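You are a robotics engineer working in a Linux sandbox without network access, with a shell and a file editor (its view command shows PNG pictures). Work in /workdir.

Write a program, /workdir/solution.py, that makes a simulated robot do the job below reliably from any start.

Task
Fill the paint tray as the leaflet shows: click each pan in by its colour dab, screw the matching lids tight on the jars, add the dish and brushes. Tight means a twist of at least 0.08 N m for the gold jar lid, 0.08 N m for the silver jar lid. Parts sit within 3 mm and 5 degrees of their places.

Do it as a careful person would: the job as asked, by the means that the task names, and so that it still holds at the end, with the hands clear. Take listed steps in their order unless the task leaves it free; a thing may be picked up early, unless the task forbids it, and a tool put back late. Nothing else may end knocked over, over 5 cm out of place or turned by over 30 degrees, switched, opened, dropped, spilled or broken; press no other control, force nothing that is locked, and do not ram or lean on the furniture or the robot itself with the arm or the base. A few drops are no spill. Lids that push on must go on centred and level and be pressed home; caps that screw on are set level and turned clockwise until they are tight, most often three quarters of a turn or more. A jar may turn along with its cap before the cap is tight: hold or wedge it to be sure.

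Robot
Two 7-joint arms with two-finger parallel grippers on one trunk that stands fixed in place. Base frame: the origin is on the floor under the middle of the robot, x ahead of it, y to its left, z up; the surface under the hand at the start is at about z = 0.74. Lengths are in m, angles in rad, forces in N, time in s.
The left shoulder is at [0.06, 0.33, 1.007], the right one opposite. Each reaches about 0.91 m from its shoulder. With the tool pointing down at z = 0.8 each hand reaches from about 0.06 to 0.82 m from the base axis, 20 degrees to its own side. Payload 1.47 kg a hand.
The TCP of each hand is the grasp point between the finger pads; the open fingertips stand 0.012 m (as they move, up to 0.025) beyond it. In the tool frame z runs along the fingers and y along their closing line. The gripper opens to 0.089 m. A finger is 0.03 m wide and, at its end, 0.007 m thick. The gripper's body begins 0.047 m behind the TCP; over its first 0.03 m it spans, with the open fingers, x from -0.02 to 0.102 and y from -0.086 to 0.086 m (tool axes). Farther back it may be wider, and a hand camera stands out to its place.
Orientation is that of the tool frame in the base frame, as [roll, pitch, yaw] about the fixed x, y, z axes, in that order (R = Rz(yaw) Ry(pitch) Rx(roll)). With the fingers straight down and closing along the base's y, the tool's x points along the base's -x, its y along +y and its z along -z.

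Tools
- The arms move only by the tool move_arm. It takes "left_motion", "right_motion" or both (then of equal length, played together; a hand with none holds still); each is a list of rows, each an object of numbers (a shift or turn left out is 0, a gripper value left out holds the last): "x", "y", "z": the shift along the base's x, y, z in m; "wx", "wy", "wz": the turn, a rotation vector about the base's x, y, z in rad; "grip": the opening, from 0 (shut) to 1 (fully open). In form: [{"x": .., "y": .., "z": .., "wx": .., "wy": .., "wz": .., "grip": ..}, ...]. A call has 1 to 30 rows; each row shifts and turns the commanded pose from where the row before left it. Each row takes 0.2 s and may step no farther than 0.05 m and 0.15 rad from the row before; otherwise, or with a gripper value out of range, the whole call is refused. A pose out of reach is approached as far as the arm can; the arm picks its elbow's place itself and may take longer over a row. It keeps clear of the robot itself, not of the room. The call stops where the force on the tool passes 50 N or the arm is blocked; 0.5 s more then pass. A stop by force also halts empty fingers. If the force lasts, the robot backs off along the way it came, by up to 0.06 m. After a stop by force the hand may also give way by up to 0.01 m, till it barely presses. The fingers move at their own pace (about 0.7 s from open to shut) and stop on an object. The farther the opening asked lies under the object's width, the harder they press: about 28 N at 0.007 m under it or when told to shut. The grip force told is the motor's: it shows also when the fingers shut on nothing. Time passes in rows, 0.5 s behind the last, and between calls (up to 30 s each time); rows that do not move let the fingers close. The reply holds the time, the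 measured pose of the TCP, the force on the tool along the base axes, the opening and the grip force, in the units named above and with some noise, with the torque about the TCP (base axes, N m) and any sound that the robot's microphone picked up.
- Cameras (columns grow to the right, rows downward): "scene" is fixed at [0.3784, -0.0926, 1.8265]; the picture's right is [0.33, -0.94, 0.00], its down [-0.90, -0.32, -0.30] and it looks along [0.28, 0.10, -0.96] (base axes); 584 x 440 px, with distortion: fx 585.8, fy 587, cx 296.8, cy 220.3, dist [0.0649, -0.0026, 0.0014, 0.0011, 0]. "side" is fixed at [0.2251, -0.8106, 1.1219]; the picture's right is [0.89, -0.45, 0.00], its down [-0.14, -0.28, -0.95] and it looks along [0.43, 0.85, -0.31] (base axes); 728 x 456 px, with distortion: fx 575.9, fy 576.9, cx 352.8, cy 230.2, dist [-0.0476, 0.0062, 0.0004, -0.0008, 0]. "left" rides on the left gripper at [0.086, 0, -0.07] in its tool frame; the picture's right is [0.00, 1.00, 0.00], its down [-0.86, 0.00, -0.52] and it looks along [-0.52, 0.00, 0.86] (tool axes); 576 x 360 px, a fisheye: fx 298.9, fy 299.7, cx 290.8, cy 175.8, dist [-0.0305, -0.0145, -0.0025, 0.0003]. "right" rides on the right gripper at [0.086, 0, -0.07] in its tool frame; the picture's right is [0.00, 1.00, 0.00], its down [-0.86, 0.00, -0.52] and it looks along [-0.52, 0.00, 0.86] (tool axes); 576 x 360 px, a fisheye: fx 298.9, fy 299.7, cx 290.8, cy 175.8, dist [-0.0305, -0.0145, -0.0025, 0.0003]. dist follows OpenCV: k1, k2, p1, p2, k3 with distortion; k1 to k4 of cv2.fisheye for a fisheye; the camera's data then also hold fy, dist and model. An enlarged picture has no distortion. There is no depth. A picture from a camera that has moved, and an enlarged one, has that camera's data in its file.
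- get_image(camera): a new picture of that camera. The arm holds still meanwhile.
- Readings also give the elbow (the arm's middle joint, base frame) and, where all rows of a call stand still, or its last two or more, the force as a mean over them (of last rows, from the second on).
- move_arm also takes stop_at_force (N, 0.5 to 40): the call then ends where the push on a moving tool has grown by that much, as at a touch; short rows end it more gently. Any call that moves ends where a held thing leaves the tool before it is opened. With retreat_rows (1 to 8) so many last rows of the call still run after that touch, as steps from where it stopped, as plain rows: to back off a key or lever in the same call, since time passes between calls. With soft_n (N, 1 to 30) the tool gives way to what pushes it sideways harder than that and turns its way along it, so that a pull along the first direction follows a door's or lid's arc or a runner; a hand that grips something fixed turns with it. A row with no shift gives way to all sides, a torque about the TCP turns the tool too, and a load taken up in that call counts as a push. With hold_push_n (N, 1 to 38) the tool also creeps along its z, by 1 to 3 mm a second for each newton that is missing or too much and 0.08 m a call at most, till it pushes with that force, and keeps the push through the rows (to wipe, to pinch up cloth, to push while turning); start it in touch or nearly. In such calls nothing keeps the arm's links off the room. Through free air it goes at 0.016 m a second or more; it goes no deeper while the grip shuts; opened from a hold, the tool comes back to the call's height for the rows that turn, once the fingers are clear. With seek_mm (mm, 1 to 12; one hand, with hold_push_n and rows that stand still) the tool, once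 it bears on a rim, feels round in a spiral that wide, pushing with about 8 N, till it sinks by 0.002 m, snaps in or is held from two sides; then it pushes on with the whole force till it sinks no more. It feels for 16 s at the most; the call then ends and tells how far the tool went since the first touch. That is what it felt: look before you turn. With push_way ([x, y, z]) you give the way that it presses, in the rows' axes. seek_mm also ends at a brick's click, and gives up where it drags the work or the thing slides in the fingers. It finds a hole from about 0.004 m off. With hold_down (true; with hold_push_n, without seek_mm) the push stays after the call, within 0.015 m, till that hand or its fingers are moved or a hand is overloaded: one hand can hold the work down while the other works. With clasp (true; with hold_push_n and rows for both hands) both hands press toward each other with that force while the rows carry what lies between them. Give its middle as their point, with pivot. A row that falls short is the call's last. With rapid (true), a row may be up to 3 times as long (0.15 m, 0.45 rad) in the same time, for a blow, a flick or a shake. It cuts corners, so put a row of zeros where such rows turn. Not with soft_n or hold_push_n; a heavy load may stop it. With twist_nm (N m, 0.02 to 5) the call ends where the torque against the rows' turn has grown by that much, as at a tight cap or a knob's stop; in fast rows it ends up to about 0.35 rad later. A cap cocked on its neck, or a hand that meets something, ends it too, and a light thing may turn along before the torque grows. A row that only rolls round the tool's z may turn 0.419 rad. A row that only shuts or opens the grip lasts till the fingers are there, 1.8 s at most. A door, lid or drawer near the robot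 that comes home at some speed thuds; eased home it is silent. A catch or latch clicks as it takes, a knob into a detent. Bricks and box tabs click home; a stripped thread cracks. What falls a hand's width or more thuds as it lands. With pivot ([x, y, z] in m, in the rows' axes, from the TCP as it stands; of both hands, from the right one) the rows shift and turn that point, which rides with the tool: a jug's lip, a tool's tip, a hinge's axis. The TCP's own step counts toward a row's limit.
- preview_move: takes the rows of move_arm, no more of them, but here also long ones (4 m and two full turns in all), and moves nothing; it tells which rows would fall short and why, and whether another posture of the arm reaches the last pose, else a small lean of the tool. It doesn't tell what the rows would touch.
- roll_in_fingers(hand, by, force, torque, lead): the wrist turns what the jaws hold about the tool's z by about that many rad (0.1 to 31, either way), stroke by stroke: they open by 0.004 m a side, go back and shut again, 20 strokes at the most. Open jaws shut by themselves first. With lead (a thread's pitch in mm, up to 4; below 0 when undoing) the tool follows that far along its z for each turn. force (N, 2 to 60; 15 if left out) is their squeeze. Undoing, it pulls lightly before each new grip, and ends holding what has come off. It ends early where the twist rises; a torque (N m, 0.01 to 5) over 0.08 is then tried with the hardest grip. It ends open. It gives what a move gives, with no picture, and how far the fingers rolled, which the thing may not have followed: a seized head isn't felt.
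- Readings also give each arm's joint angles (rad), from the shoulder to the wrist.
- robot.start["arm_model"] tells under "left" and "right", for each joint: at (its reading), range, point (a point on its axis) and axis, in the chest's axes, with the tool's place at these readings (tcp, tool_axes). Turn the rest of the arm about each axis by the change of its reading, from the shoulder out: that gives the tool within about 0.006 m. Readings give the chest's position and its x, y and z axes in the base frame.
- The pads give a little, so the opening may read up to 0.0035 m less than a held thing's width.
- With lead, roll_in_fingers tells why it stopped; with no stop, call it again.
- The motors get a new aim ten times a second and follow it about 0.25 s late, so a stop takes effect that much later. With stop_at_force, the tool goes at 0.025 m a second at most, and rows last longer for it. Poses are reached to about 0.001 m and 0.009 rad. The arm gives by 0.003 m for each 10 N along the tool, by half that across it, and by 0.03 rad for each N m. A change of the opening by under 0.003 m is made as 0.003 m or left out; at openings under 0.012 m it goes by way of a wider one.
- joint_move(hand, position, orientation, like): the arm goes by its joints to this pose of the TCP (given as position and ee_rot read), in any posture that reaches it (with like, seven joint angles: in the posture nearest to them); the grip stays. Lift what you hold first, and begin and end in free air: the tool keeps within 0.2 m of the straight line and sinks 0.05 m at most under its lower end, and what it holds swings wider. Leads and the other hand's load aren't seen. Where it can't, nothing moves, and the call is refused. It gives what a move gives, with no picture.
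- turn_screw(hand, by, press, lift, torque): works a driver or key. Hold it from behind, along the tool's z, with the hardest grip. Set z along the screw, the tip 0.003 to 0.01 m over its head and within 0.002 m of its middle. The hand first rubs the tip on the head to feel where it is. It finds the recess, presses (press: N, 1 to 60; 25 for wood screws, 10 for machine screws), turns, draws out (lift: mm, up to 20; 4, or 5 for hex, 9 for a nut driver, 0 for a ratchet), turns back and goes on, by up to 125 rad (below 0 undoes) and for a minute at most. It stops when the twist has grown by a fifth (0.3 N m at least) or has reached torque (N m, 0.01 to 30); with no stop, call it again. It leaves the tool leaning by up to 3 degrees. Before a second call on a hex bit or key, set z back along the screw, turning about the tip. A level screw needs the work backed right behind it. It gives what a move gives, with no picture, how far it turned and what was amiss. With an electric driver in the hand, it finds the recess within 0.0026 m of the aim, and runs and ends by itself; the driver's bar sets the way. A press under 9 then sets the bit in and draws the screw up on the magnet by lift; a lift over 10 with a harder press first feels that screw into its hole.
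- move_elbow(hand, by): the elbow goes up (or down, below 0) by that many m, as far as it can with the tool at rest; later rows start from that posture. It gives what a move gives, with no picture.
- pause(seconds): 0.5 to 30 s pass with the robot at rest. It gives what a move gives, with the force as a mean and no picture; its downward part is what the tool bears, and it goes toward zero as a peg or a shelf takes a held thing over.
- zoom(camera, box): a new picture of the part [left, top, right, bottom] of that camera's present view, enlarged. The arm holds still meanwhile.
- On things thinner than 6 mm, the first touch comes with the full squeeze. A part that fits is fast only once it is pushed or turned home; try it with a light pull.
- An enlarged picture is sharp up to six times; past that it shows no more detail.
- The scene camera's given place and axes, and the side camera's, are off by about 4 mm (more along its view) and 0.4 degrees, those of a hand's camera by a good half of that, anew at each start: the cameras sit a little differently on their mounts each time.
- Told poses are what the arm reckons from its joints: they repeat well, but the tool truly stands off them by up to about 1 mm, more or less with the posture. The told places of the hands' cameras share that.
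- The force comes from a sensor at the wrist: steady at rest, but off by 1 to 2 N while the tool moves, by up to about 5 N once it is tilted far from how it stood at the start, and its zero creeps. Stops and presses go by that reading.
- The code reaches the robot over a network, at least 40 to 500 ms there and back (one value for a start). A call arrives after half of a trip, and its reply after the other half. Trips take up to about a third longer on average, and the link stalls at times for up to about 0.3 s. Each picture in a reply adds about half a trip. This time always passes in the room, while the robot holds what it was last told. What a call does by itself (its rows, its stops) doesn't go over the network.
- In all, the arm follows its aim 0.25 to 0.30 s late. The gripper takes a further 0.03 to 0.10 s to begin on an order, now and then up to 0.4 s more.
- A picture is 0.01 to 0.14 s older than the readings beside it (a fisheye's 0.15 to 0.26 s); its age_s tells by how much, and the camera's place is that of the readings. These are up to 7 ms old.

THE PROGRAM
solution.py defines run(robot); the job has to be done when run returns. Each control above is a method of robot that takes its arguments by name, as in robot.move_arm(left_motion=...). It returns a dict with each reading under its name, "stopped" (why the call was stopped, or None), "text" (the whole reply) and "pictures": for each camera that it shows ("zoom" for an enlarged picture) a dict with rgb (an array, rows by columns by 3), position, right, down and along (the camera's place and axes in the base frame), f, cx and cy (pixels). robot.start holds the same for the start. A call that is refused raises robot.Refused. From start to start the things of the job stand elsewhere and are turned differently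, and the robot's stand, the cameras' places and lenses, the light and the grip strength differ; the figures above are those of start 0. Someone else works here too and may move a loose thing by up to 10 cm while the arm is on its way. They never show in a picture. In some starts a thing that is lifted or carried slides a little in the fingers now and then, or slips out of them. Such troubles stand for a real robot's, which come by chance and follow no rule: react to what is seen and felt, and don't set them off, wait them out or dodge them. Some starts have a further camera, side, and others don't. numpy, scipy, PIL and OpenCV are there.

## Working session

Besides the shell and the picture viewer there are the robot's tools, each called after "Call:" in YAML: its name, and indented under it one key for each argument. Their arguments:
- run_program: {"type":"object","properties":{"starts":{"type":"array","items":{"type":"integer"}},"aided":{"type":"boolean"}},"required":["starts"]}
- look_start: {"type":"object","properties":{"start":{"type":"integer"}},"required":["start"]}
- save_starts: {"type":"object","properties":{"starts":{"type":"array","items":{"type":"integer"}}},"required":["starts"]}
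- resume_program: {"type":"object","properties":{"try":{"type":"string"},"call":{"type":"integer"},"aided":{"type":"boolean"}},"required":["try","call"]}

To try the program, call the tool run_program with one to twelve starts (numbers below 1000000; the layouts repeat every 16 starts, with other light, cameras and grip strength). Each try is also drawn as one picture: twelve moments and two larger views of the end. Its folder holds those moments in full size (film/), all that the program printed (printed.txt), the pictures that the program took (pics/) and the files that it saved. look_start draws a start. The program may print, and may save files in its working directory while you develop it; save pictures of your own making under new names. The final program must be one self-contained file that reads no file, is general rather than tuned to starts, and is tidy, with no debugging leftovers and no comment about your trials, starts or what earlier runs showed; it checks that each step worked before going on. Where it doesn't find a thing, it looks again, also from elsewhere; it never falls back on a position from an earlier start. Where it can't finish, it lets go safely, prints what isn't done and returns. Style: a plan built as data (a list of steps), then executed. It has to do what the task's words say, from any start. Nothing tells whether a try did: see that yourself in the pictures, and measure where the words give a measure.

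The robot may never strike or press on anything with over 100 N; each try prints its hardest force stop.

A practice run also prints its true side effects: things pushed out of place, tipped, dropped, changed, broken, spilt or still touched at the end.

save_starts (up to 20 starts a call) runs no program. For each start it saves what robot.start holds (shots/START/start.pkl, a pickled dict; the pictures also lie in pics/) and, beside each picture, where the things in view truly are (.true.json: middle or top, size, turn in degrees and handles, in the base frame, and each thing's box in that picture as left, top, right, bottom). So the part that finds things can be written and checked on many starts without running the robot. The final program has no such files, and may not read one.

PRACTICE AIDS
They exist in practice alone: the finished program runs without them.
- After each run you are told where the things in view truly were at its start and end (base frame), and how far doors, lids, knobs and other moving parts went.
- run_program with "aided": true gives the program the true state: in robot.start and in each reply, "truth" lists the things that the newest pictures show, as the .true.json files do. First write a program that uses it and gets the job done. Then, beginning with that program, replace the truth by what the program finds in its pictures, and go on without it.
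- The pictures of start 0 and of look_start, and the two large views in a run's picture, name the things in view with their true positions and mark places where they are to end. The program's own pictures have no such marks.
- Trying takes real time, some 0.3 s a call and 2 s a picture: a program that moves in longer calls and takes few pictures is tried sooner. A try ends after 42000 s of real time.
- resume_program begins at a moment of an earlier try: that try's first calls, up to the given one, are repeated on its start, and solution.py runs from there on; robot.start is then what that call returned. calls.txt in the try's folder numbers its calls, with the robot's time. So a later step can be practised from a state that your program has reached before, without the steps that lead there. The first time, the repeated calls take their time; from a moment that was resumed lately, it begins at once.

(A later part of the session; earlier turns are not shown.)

View /workdir/runs/039_start70/film.png

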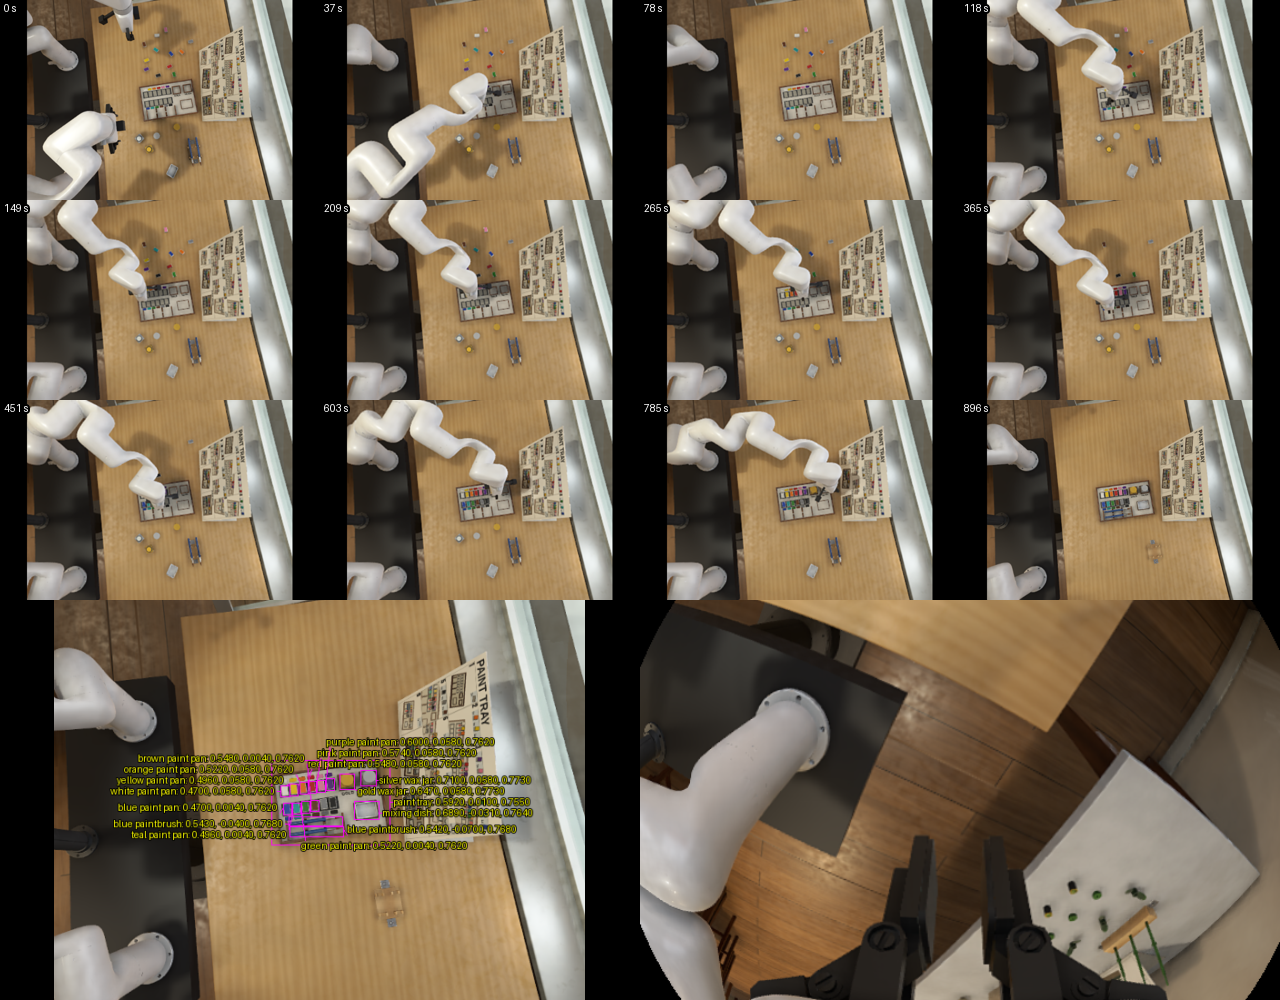

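```bash
cd /workdir && cat > ends2.py <<'EOF'
# last hand-camera close-up of each try, from the run's own pics folder
import sys,glob,cv2,numpy as np
ims=[]
for d in sorted(glob.glob('runs/%s_*'%sys.argv[1]),key=lambda d:int(d.split('start')[1])):
    ps=sorted(glob.glob(d+'/pics/*_zoom.png'),key=lambda s:int(s.split('/')[-1].split('_')[0]))
    im=cv2.imread(ps[-1]); im=cv2.resize(im,(440,440),interpolation=cv2.INTER_AREA)
    im=(np.clip(im/255,0,1)**0.75*255).astype(np.uint8)
    cv2.putText(im,d.split('_')[1],(4,18),0,0.7,(0,255,255),2); ims.append(im)
while len(ims)%4: ims.append(0*ims[0])
cv2.imwrite('v/a.png',np.vstack([np.hstack(ims[i:i+4]) for i in range(0,len(ims),4)]))
EOF
python3 ends2.py 039
```

```text
(no output)
```

View /workdir/v/a.png

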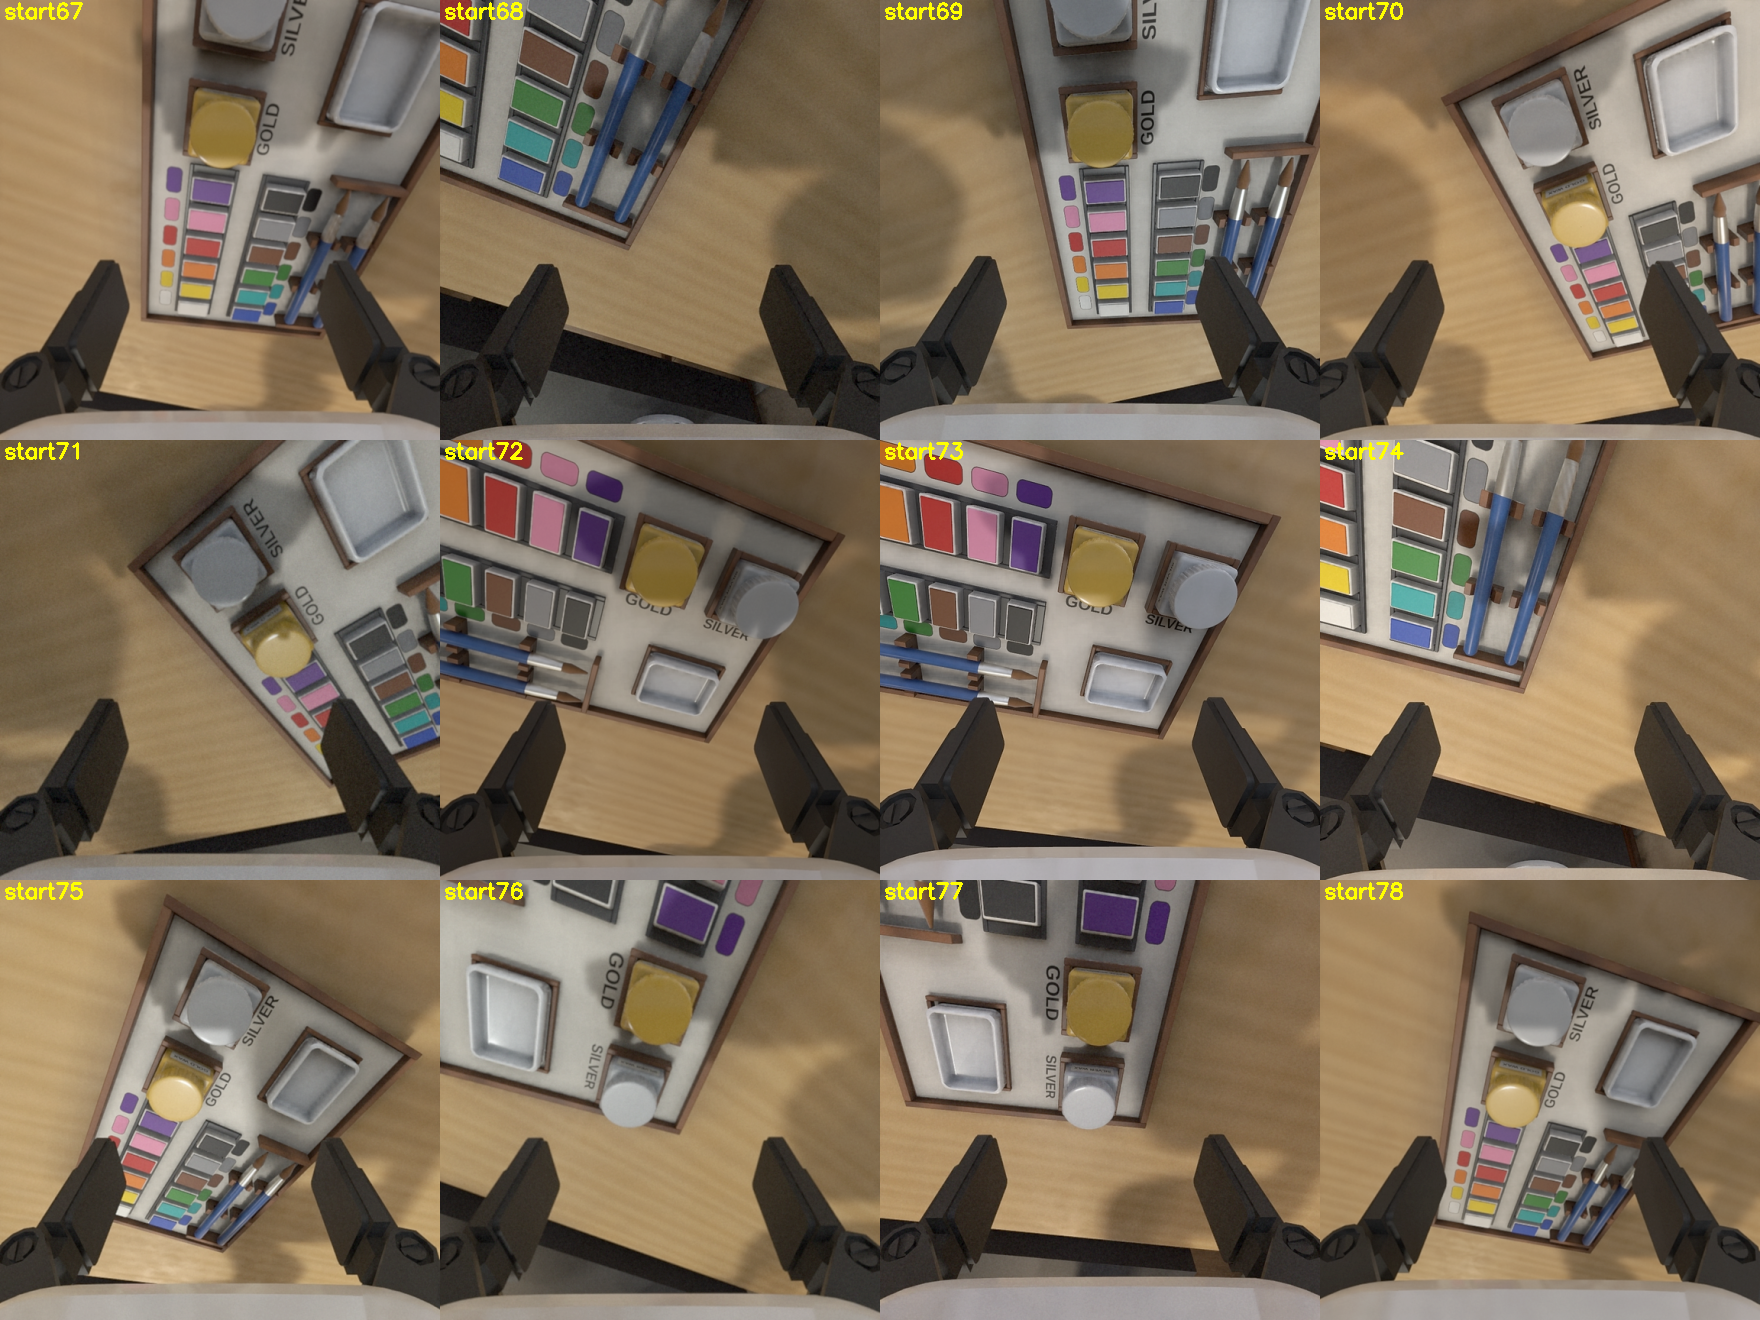

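```bash
cd /workdir && cat > ends3.py <<'EOF'
# the tray in the final scene picture of each try (found as the brightest-colour cluster)
import sys,glob,cv2,numpy as np
ims=[]
for d in sorted(glob.glob('runs/%s_*'%sys.argv[1]),key=lambda d:int(d.split('start')[1])):
    im=cv2.imread(sorted(glob.glob(d+'/film/11_*'))[0])
    hsv=cv2.cvtColor(im,cv2.COLOR_BGR2HSV)
    m=((hsv[...,0]>95)&(hsv[...,0]<125)&(hsv[...,1]>90)&(hsv[...,2]>60)).astype(np.float32)
    m[:,:150]=0; m[:,450:]=0
    y,x=np.unravel_index(cv2.GaussianBlur(m,(0,0),12).argmax(),m.shape)
    im=cv2.getRectSubPix(im,(230,230),(float(x),float(y))); im=cv2.resize(im,(460,460),interpolation=cv2.INTER_CUBIC)
    cv2.putText(im,d.split('_')[1],(4,18),0,0.7,(0,255,255),2); ims.append(im)
while len(ims)%4: ims.append(0*ims[0])
cv2.imwrite('v/a.png',np.vstack([np.hstack(ims[i:i+4]) for i in range(0,len(ims),4)]))
EOF
python3 ends3.py 039
```

```text
(no output)
```

View /workdir/v/a.png

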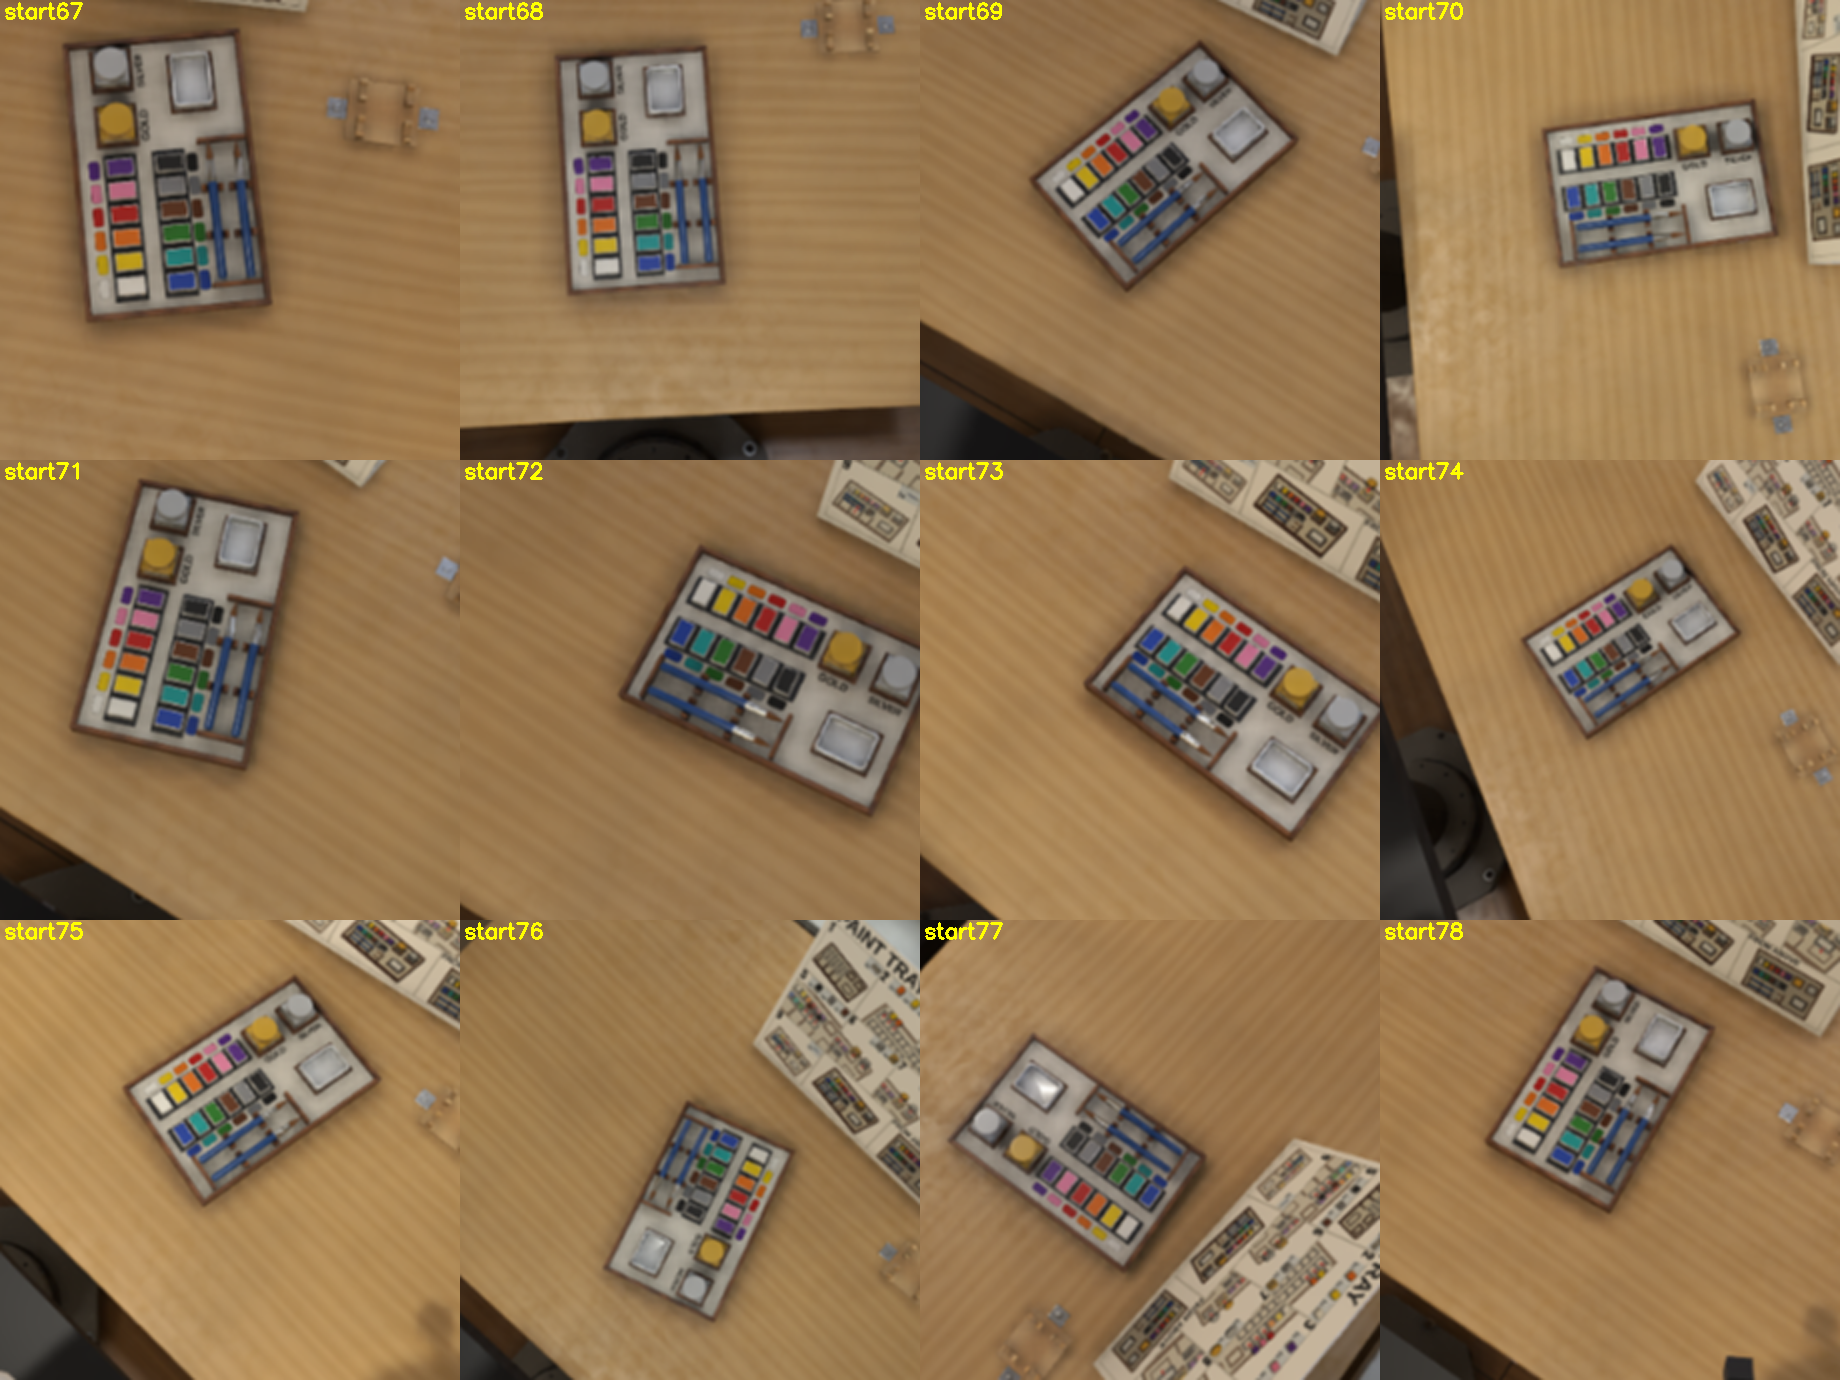

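```bash
cd /workdir && cat src/a_geom.py src/b_view.py
```

```text
"""Fills the paint tray as its leaflet shows.

make_plan() lists the steps as data, and a Job carries them out. The scene camera finds the tray and the
parts; the hands' cameras measure each part, how it is held and where it goes. Every step is checked by
touch, sound or sight. After a mishap the table is surveyed anew, and a part that went astray is sought,
set upright and brought again.
"""

from collections import Counter, namedtuple
from functools import lru_cache, partial
from itertools import product

import cv2
import numpy as np
from scipy import ndimage
from scipy.optimize import least_squares, linear_sum_assignment
from scipy.spatial import ConvexHull
from scipy.spatial.transform import Rotation as Rot

MM = 0.001
TABLE = 0.74
UP = np.array([0.0, 0.0, 1.0])
FREE = np.eye(6)  # ways to move a model: along its x, y and z, and about them
LEVEL = FREE[[0, 1, 5]]


# ---------------------------------------------------------------- geometry

def wrap(angle, period=2 * np.pi):
    return (angle + period / 2) % period - period / 2


def heading(angle):
    return np.array([np.cos(angle), np.sin(angle), 0.0])


def unit(vector):
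    return vector / (np.linalg.norm(vector) + 1e-12)


def grid(*lines):
    """All combinations of some rows of numbers."""
    return np.stack(np.meshgrid(*lines, indexing="ij"), -1).reshape(-1, len(lines))


class Pose:
    """A rigid placement: rotation matrix R and origin p."""

    def __init__(self, p=(0, 0, 0), R=np.eye(3)):
        self.p, self.R = np.array(p, float), np.array(R, float)

    @staticmethod
    def flat(x, y, z, yaw=0.0):
        c, s = np.cos(yaw), np.sin(yaw)
        return Pose((x, y, z), [[c, -s, 0], [s, c, 0], [0, 0, 1]])

    @staticmethod
    def twist(v):
        return Pose(v[:3], Rot.from_rotvec(v[3:]).as_matrix())

    def __mul__(self, other):
        return Pose(self(other.p), self.R @ other.R)

    def __call__(self, points):
        return np.asarray(points) @ self.R.T + self.p

    def inv(self):
        return Pose(-self.p @ self.R, self.R.T)

    def shifted(self, shift):
        return Pose(self.p + shift, self.R)

    def at_level(self, z):
        return Pose((*self.p[:2], z), self.R)

    @property
    def yaw(self):
        return np.arctan2(self.R[1, 0], self.R[0, 0])

    @property
    def lean(self):
        return np.arccos(np.clip(self.R[2, 2], -1, 1))


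def prism(outline, *levels):
    """Corners (m) of an upright convex body, from its outline and heights in mm."""
    return np.array([[x, y, z] for z in levels for x, y in outline], float) * MM


def rect(x, y, sx, sy, radius=0.0):
    """Outline of a rectangle, with rounded corners if a radius is given."""
    arcs = np.radians([0, 22.5, 45, 67.5, 90]) if radius else [0.0]
    return [(x + i * (sx / 2 - radius) + radius * np.cos(a + k * np.pi / 2),
             y + j * (sy / 2 - radius) + radius * np.sin(a + k * np.pi / 2))
            for k, (i, j) in enumerate([(1, 1), (-1, 1), (-1, -1), (1, -1)]) for a in arcs]


def circle(diameter):
    return [(diameter / 2 * np.cos(a), diameter / 2 * np.sin(a)) for a in np.arange(48) * np.pi / 24]


def frame(x, y, sx, sy, wall, *levels):
    """Four walls round an opening of sx by sy."""
    return [prism(rect(x + k * (sx + wall) / 2, y, wall, sy + 2 * wall), *levels) for k in (-1, 1)] + \
           [prism(rect(x, y + k * (sy + wall) / 2, sx + 2 * wall, wall), *levels) for k in (-1, 1)]


def hull(points):
    """Indices of the convex hull of points in a plane, counter-clockwise."""
    return cv2.convexHull((points[:, :2] / MM).astype(np.float32), returnPoints=False)[:, 0]


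def outside(polygon, points):
    """How far each point lies outside a convex counter-clockwise polygon (below 0: inside)."""
    edge = np.roll(polygon, -1, 0) - polygon
    normal = np.c_[edge[:, 1], -edge[:, 0]] / (np.hypot(*edge.T)[:, None] + 1e-12)
    return (points[:, :2] @ normal.T - (polygon * normal).sum(1)).max(1)


def footprint(points):
    return points[hull(points), :2]


class Solid:
    """A convex body that a hand has to keep clear of."""

    def __init__(self, corners):
        self.corners = corners
        self.planes = np.unique(ConvexHull(corners).equations.round(6), axis=0)

    def distances(self, points):
        return (points @ self.planes[:, :3].T + self.planes[:, 3]).max(1)

    def clearance(self, points):
        """How far the nearest of some points is from the body (below 0: inside it)."""
        return self.distances(points).min()


class Blocks:
    """A body made of boxes that lie along its axes."""

    def __init__(self, bodies):
        self.low, self.high = np.array([b.min(0) for b in bodies]), np.array([b.max(0) for b in bodies])

    def clearance(self, points, within=0.1):
        near = np.maximum(self.low - points.max(0), points.min(0) - self.high).max(1) < within
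        gaps = np.maximum(self.low[near] - points[:, None], points[:, None] - self.high[near])
        return gaps.max(2).min(initial=within)


# ---------------------------------------------------------------- pictures

EDGE_STRENGTH = 0.6


class View:
    """A picture with its camera; `blind` lists convex bodies that hide part of it."""

    def __init__(self, picture, mount=Pose(), blind=()):
        self.data = picture
        self.rgb = np.asarray(picture["rgb"], np.float32)
        self.smooth = cv2.GaussianBlur(self.rgb, (0, 0), 0.9)
        axes = np.array([picture["right"], picture["down"], picture["along"]], float).T
        self.told = Pose(picture["position"], Rot.from_matrix(axes).as_matrix())
        self.camera = self.told * mount
        self.blind = list(blind)
        self.tool = None  # the pose of the hand that took the picture, if one did

    def project(self, points, camera=None):
        data = self.data
        q = (camera or self.camera).inv()(points)
        a = q[..., :2] / np.maximum(q[..., 2:], 1e-3)
        r = np.linalg.norm(a, axis=-1, keepdims=True) + 1e-12
        if data.get("model") == "fisheye":
            k, t = data["dist"], np.arctan(r)
            a = a / r * t * (1 + k[0] * t ** 2 + k[1] * t ** 4 + k[2] * t ** 6 + k[3] * t ** 8)
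        elif data.get("dist") is not None:
            k, r2 = data["dist"], np.minimum(r, 1.2) ** 2
            shear = 2 * (a @ [k[3], k[2]])[..., None]
            a = a * (1 + k[0] * r2 + k[1] * r2 ** 2 + k[4] * r2 ** 3 + shear) + r2 * [k[3], k[2]]
        return a * [data["f"], data.get("fy", data["f"])] + [data["cx"], data["cy"]]

    def contains(self, uv, margin=2):
        h, w = self.rgb.shape[:2]
        return (uv >= margin).all(-1) & (uv[..., 0] < w - 1 - margin) & (uv[..., 1] < h - 1 - margin)

    def read(self, uv, sharp=False):
        grid = uv.reshape(len(uv), -1, 2).astype(np.float32)
        values = cv2.remap(self.rgb if sharp else self.smooth, grid[..., 0], grid[..., 1],
                           cv2.INTER_LINEAR, borderMode=cv2.BORDER_REPLICATE)
        return values.reshape(*uv.shape[:-1], 3)

    def cast(self, points, level=TABLE):
        """Where the lines of sight through points meet a level plane."""
        eye = self.camera.p
        return eye[:2] + (points[:, :2] - eye[:2]) * (eye[2] - level) / np.maximum(eye[2] - points[:, 2:], 2 * MM)

    def lift(self, spot, level):
        """The point at a level on the line of sight through a spot."""
        return np.r_[self.cast(spot[None], level)[0], level]

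    def crop(self, point, radius):
        """The part of the picture within so many pixels of a point."""
        u, v = np.clip(self.project(point).astype(int) - radius, 0, np.array(self.rgb.shape[1::-1]) - 2 * radius)
        data = dict(self.data, rgb=self.rgb[v:v + 2 * radius, u:u + 2 * radius],
                    cx=self.data["cx"] - u, cy=self.data["cy"] - v)
        return View(data, self.told.inv() * self.camera, self.blind)

    def hidden(self, points, bodies, margin):
        spots, covered = self.cast(points), np.zeros(len(points), bool)
        for body in bodies:
            covered |= outside(footprint(self.cast(body)), spots) < margin
        return covered

    def colour(self, points):
        """Median colour of the points that are in view."""
        uv = self.project(points)
        uv = uv[self.contains(uv) & ~self.hidden(points, self.blind, 0.0)]
        return np.median(self.read(uv), 0) if len(uv) else np.full(3, np.nan)


class Part:
    """A convex piece of a model. Parts of one group merge into one outline; seen from above,
    parts of a higher group lie in front of those of a lower one, and behind them from below."""

    def __init__(self, corners, group=0, dark=False, weight=1.0):
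        self.corners, self.group, self.dark, self.weight = corners, group, dark, weight
        self.flat = np.ptp(corners[:, 2]) < MM


class Outline:
    """Points on the visible outlines of a model, and the edges that a picture shows near them."""

    def __init__(self, view, parts, pose, hide=(), step=1.5 * MM):
        self.view = view
        side = np.sign(pose.inv()(view.camera.p)[2] - parts[0].corners[:, 2].mean())
        parts = [part for part in parts if not (part.flat and part.group * side < 0)]
        spots = [view.cast(pose(part.corners)) for part in parts]
        rings = [hull(s) for s in spots]
        points, tangents, owner = [], [], []
        for k, (part, ring) in enumerate(zip(parts, rings)):
            a, b = part.corners[ring], part.corners[np.roll(ring, -1)]
            ends = np.r_[0, np.cumsum(np.linalg.norm(b - a, axis=1))]
            at = np.arange(step / 2, ends[-1], step)
            i = np.searchsorted(ends, at) - 1
            t = (at - ends[i]) / (ends[i + 1] - ends[i])
            points.append(a[i] + (b - a)[i] * t[:, None])
            tangents.append((b - a)[i] / (ends[i + 1] - ends[i])[:, None])
            owner.append(np.full(len(i), k))
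        points, tangents, owner = np.vstack(points), np.vstack(tangents), np.concatenate(owner)
        world = pose(points)
        spot = view.cast(world)
        along = view.cast(pose(points + tangents * 0.1 * MM)) - spot
        beside = spot + np.c_[along[:, 1], -along[:, 0]] / (np.hypot(*along.T)[:, None] + 1e-12) * 0.5 * MM
        group = np.array([part.group * side for part in parts])[owner]
        keep = view.contains(view.project(world), 6) & ~view.hidden(world, [*view.blind, *hide], 1.2 * MM)
        keep &= np.array([part.weight > 0 for part in parts])[owner]
        for k, part in enumerate(parts):
            test = keep & (owner != k) & (group <= part.group * side)
            keep[test] = outside(spots[k][rings[k]], beside[test]) > 0.2 * MM
        self.points, self.tangents = points[keep], tangents[keep]
        self.dark = np.array([part.dark for part in parts])[owner[keep]]
        self.weight = np.array([part.weight for part in parts])[owner[keep]]

    def place(self, pose):
        """Pixels of the points, the outward normals there, and the pixels to a metre along these."""
        world = pose(self.points)
        uv = self.view.project(world)
        along = self.view.project(pose(self.points + self.tangents * 0.1 * MM)) - uv
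        along /= np.hypot(*along.T)[:, None] + 1e-12
        scale = self.view.data["f"] / np.linalg.norm(world - self.view.camera.p, axis=1)
        return uv, np.c_[-along[:, 1], along[:, 0]], scale

    def slopes(self, uv, normal, reach):
        """Edge strength at each pixel from -reach to reach along the normals."""
        line = uv[:, None] + normal[:, None] * np.arange(-reach - 1, reach + 2)[:, None]
        side = np.c_[normal[:, 1], -normal[:, 0]][:, None]
        profile = sum(self.view.read(line + side * k) for k in (-1.5, 0, 1.5)) / 3
        slope = (profile[:, 2:] - profile[:, :-2]) / (profile[:, 1:-1].mean(2, keepdims=True) + 25) ** 0.5
        return np.where(self.dark[:, None], np.maximum(slope.mean(2), 0), np.sqrt((slope ** 2).mean(2)))

    def match(self, pose, reach):
        """Finds the best edge within reach (m) of each point."""
        uv, self.normal, self.scale = self.place(pose)
        n = max(2, int(round(reach * np.median(self.scale)))) + 1
        slope = self.slopes(uv, self.normal, n)
        peak = (slope[:, 1:-1] >= slope[:, :-2]) & (slope[:, 1:-1] > slope[:, 2:])
        near = np.exp(-0.7 * (np.arange(1 - n, n) / n) ** 2)
        i = (np.sqrt(slope[:, 1:-1]) * peak * near).argmax(1) + 1
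        row = np.arange(len(uv))
        before, top, after = slope[row, i - 1], slope[row, i], slope[row, i + 1]
        offset = i - n + np.clip((after - before) / (2 * np.maximum(2 * top - before - after, 1e-6)), -0.5, 0.5)
        self.edge = uv + self.normal * offset[:, None]
        self.strength = np.clip(top / EDGE_STRENGTH - 0.4, 0, 1) * peak[row, i - 1]

    def errors(self, pose, camera=None):
        """Distance (m) of each point from its edge."""
        uv = self.view.project(pose(self.points), camera)
        return ((uv - self.edge) * self.normal).sum(1) / self.scale

    def confirmed(self, pose, within=0.35 * MM):
        """Which points lie on an edge."""
        return (np.abs(self.errors(pose)) < np.maximum(within, 0.9 / self.scale)) & (self.strength > 0.2)


def settle(residuals, start, spread, stiffness=None, rounds=4):
    """Robust least squares; residuals(x) gives errors and weights, stiffness holds x near zero."""
    x = np.array(start, float)
    hold = np.diag(np.zeros(len(x)) + 1e-9 if stiffness is None else np.square(stiffness))
    for _ in range(rounds):
        error, weight = residuals(x)
        slope = np.array([(residuals(x + d)[0] - error) / 1e-6 for d in np.eye(len(x)) * 1e-6]).T
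        weight = weight / (1 + (error / spread) ** 2) ** 2
        x -= np.linalg.solve(slope.T @ (slope * weight[:, None]) + hold, slope.T @ (error * weight) + hold @ x)
    return x


def fit(views, parts, pose, free=LEVEL, reaches=(3, 1.5, 0.8, 0.5), hide=(), step=1.5 * MM):
    """Lays a model on one or more views by moving it in its free ways.
    Returns the pose and the share of the outline that the views bear out."""
    x = np.zeros(len(free))

    def residuals(x):
        trial = pose * Pose.twist(x @ free)
        return (np.concatenate([outline.errors(trial) for outline in outlines]),
                np.concatenate([outline.strength * outline.weight for outline in outlines]))

    for reach in reaches:
        found = pose * Pose.twist(x @ free)
        outlines = [Outline(view, parts, found, hide, step) for view in (views if isinstance(views, list) else [views])]
        outlines = [outline for outline in outlines if len(outline.points) >= 12]
        if not outlines:
            return pose, 0.0
        for outline in outlines:
            outline.match(found, reach * MM)
        x = settle(residuals, x, max(reach * MM * 0.7, 1.0 / np.median(outlines[0].scale)), np.full(len(free), 1e-3))
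    found = pose * Pose.twist(x @ free)
    return found, float(np.average(np.concatenate([outline.confirmed(found) for outline in outlines]),
                                   weights=np.concatenate([outline.weight for outline in outlines])))


def search(view, parts, pose, span, pitch, turns=(0.0,), hide=(), count=300):
    """The pose, on a level grid round the given one, whose outline lies best on the picture's edges."""
    scale = view.data["f"] / np.linalg.norm(pose.p - view.camera.p)
    blur = max(0.6, 0.55 * pitch * scale)
    soft = cv2.GaussianBlur(view.rgb, (0, 0), blur)
    gain = (blur + 0.8) / (soft.mean(2, keepdims=True) + 25) ** 0.5
    gx, gy = (cv2.Sobel(soft, cv2.CV_32F, dx, 1 - dx, ksize=1) * gain for dx in (1, 0))
    tensor = np.dstack([(gx * gx).mean(2), 2 * (gx * gy).mean(2), (gy * gy).mean(2)])
    signed = np.dstack([gx.mean(2), gy.mean(2)])
    line = np.arange(-round(span / pitch), round(span / pitch) + 1) * pitch
    shifts = np.array([(x, y, 0) for x in line for y in line])
    best = (-1.0, pose)
    for turn in turns:
        trial = pose * Pose.flat(0, 0, 0, turn)
        outline = Outline(view, parts, trial, hide)
        if len(outline.points) < 12:
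            continue
        some = slice(None, None, max(1, len(outline.points) // count))
        nx, ny = outline.place(trial)[1][some].T
        uv = view.project(trial(outline.points[some]) + shifts[:, None]).astype(np.float32)
        t, s = (cv2.remap(m, uv[..., 0], uv[..., 1], cv2.INTER_LINEAR) for m in (tensor, signed))
        any_way = np.sqrt(np.maximum(t[..., 0] * nx * nx + t[..., 1] * nx * ny + t[..., 2] * ny * ny, 0))
        slope = np.where(outline.dark[some], s[..., 0] * nx + s[..., 1] * ny, any_way)
        score = np.average(np.tanh(slope / (4 * EDGE_STRENGTH)), 1, outline.weight[some])
        best = max(best, (score.max(), trial.shifted(shifts[score.argmax()])), key=lambda b: b[0])
    return best[1], best[0]
```

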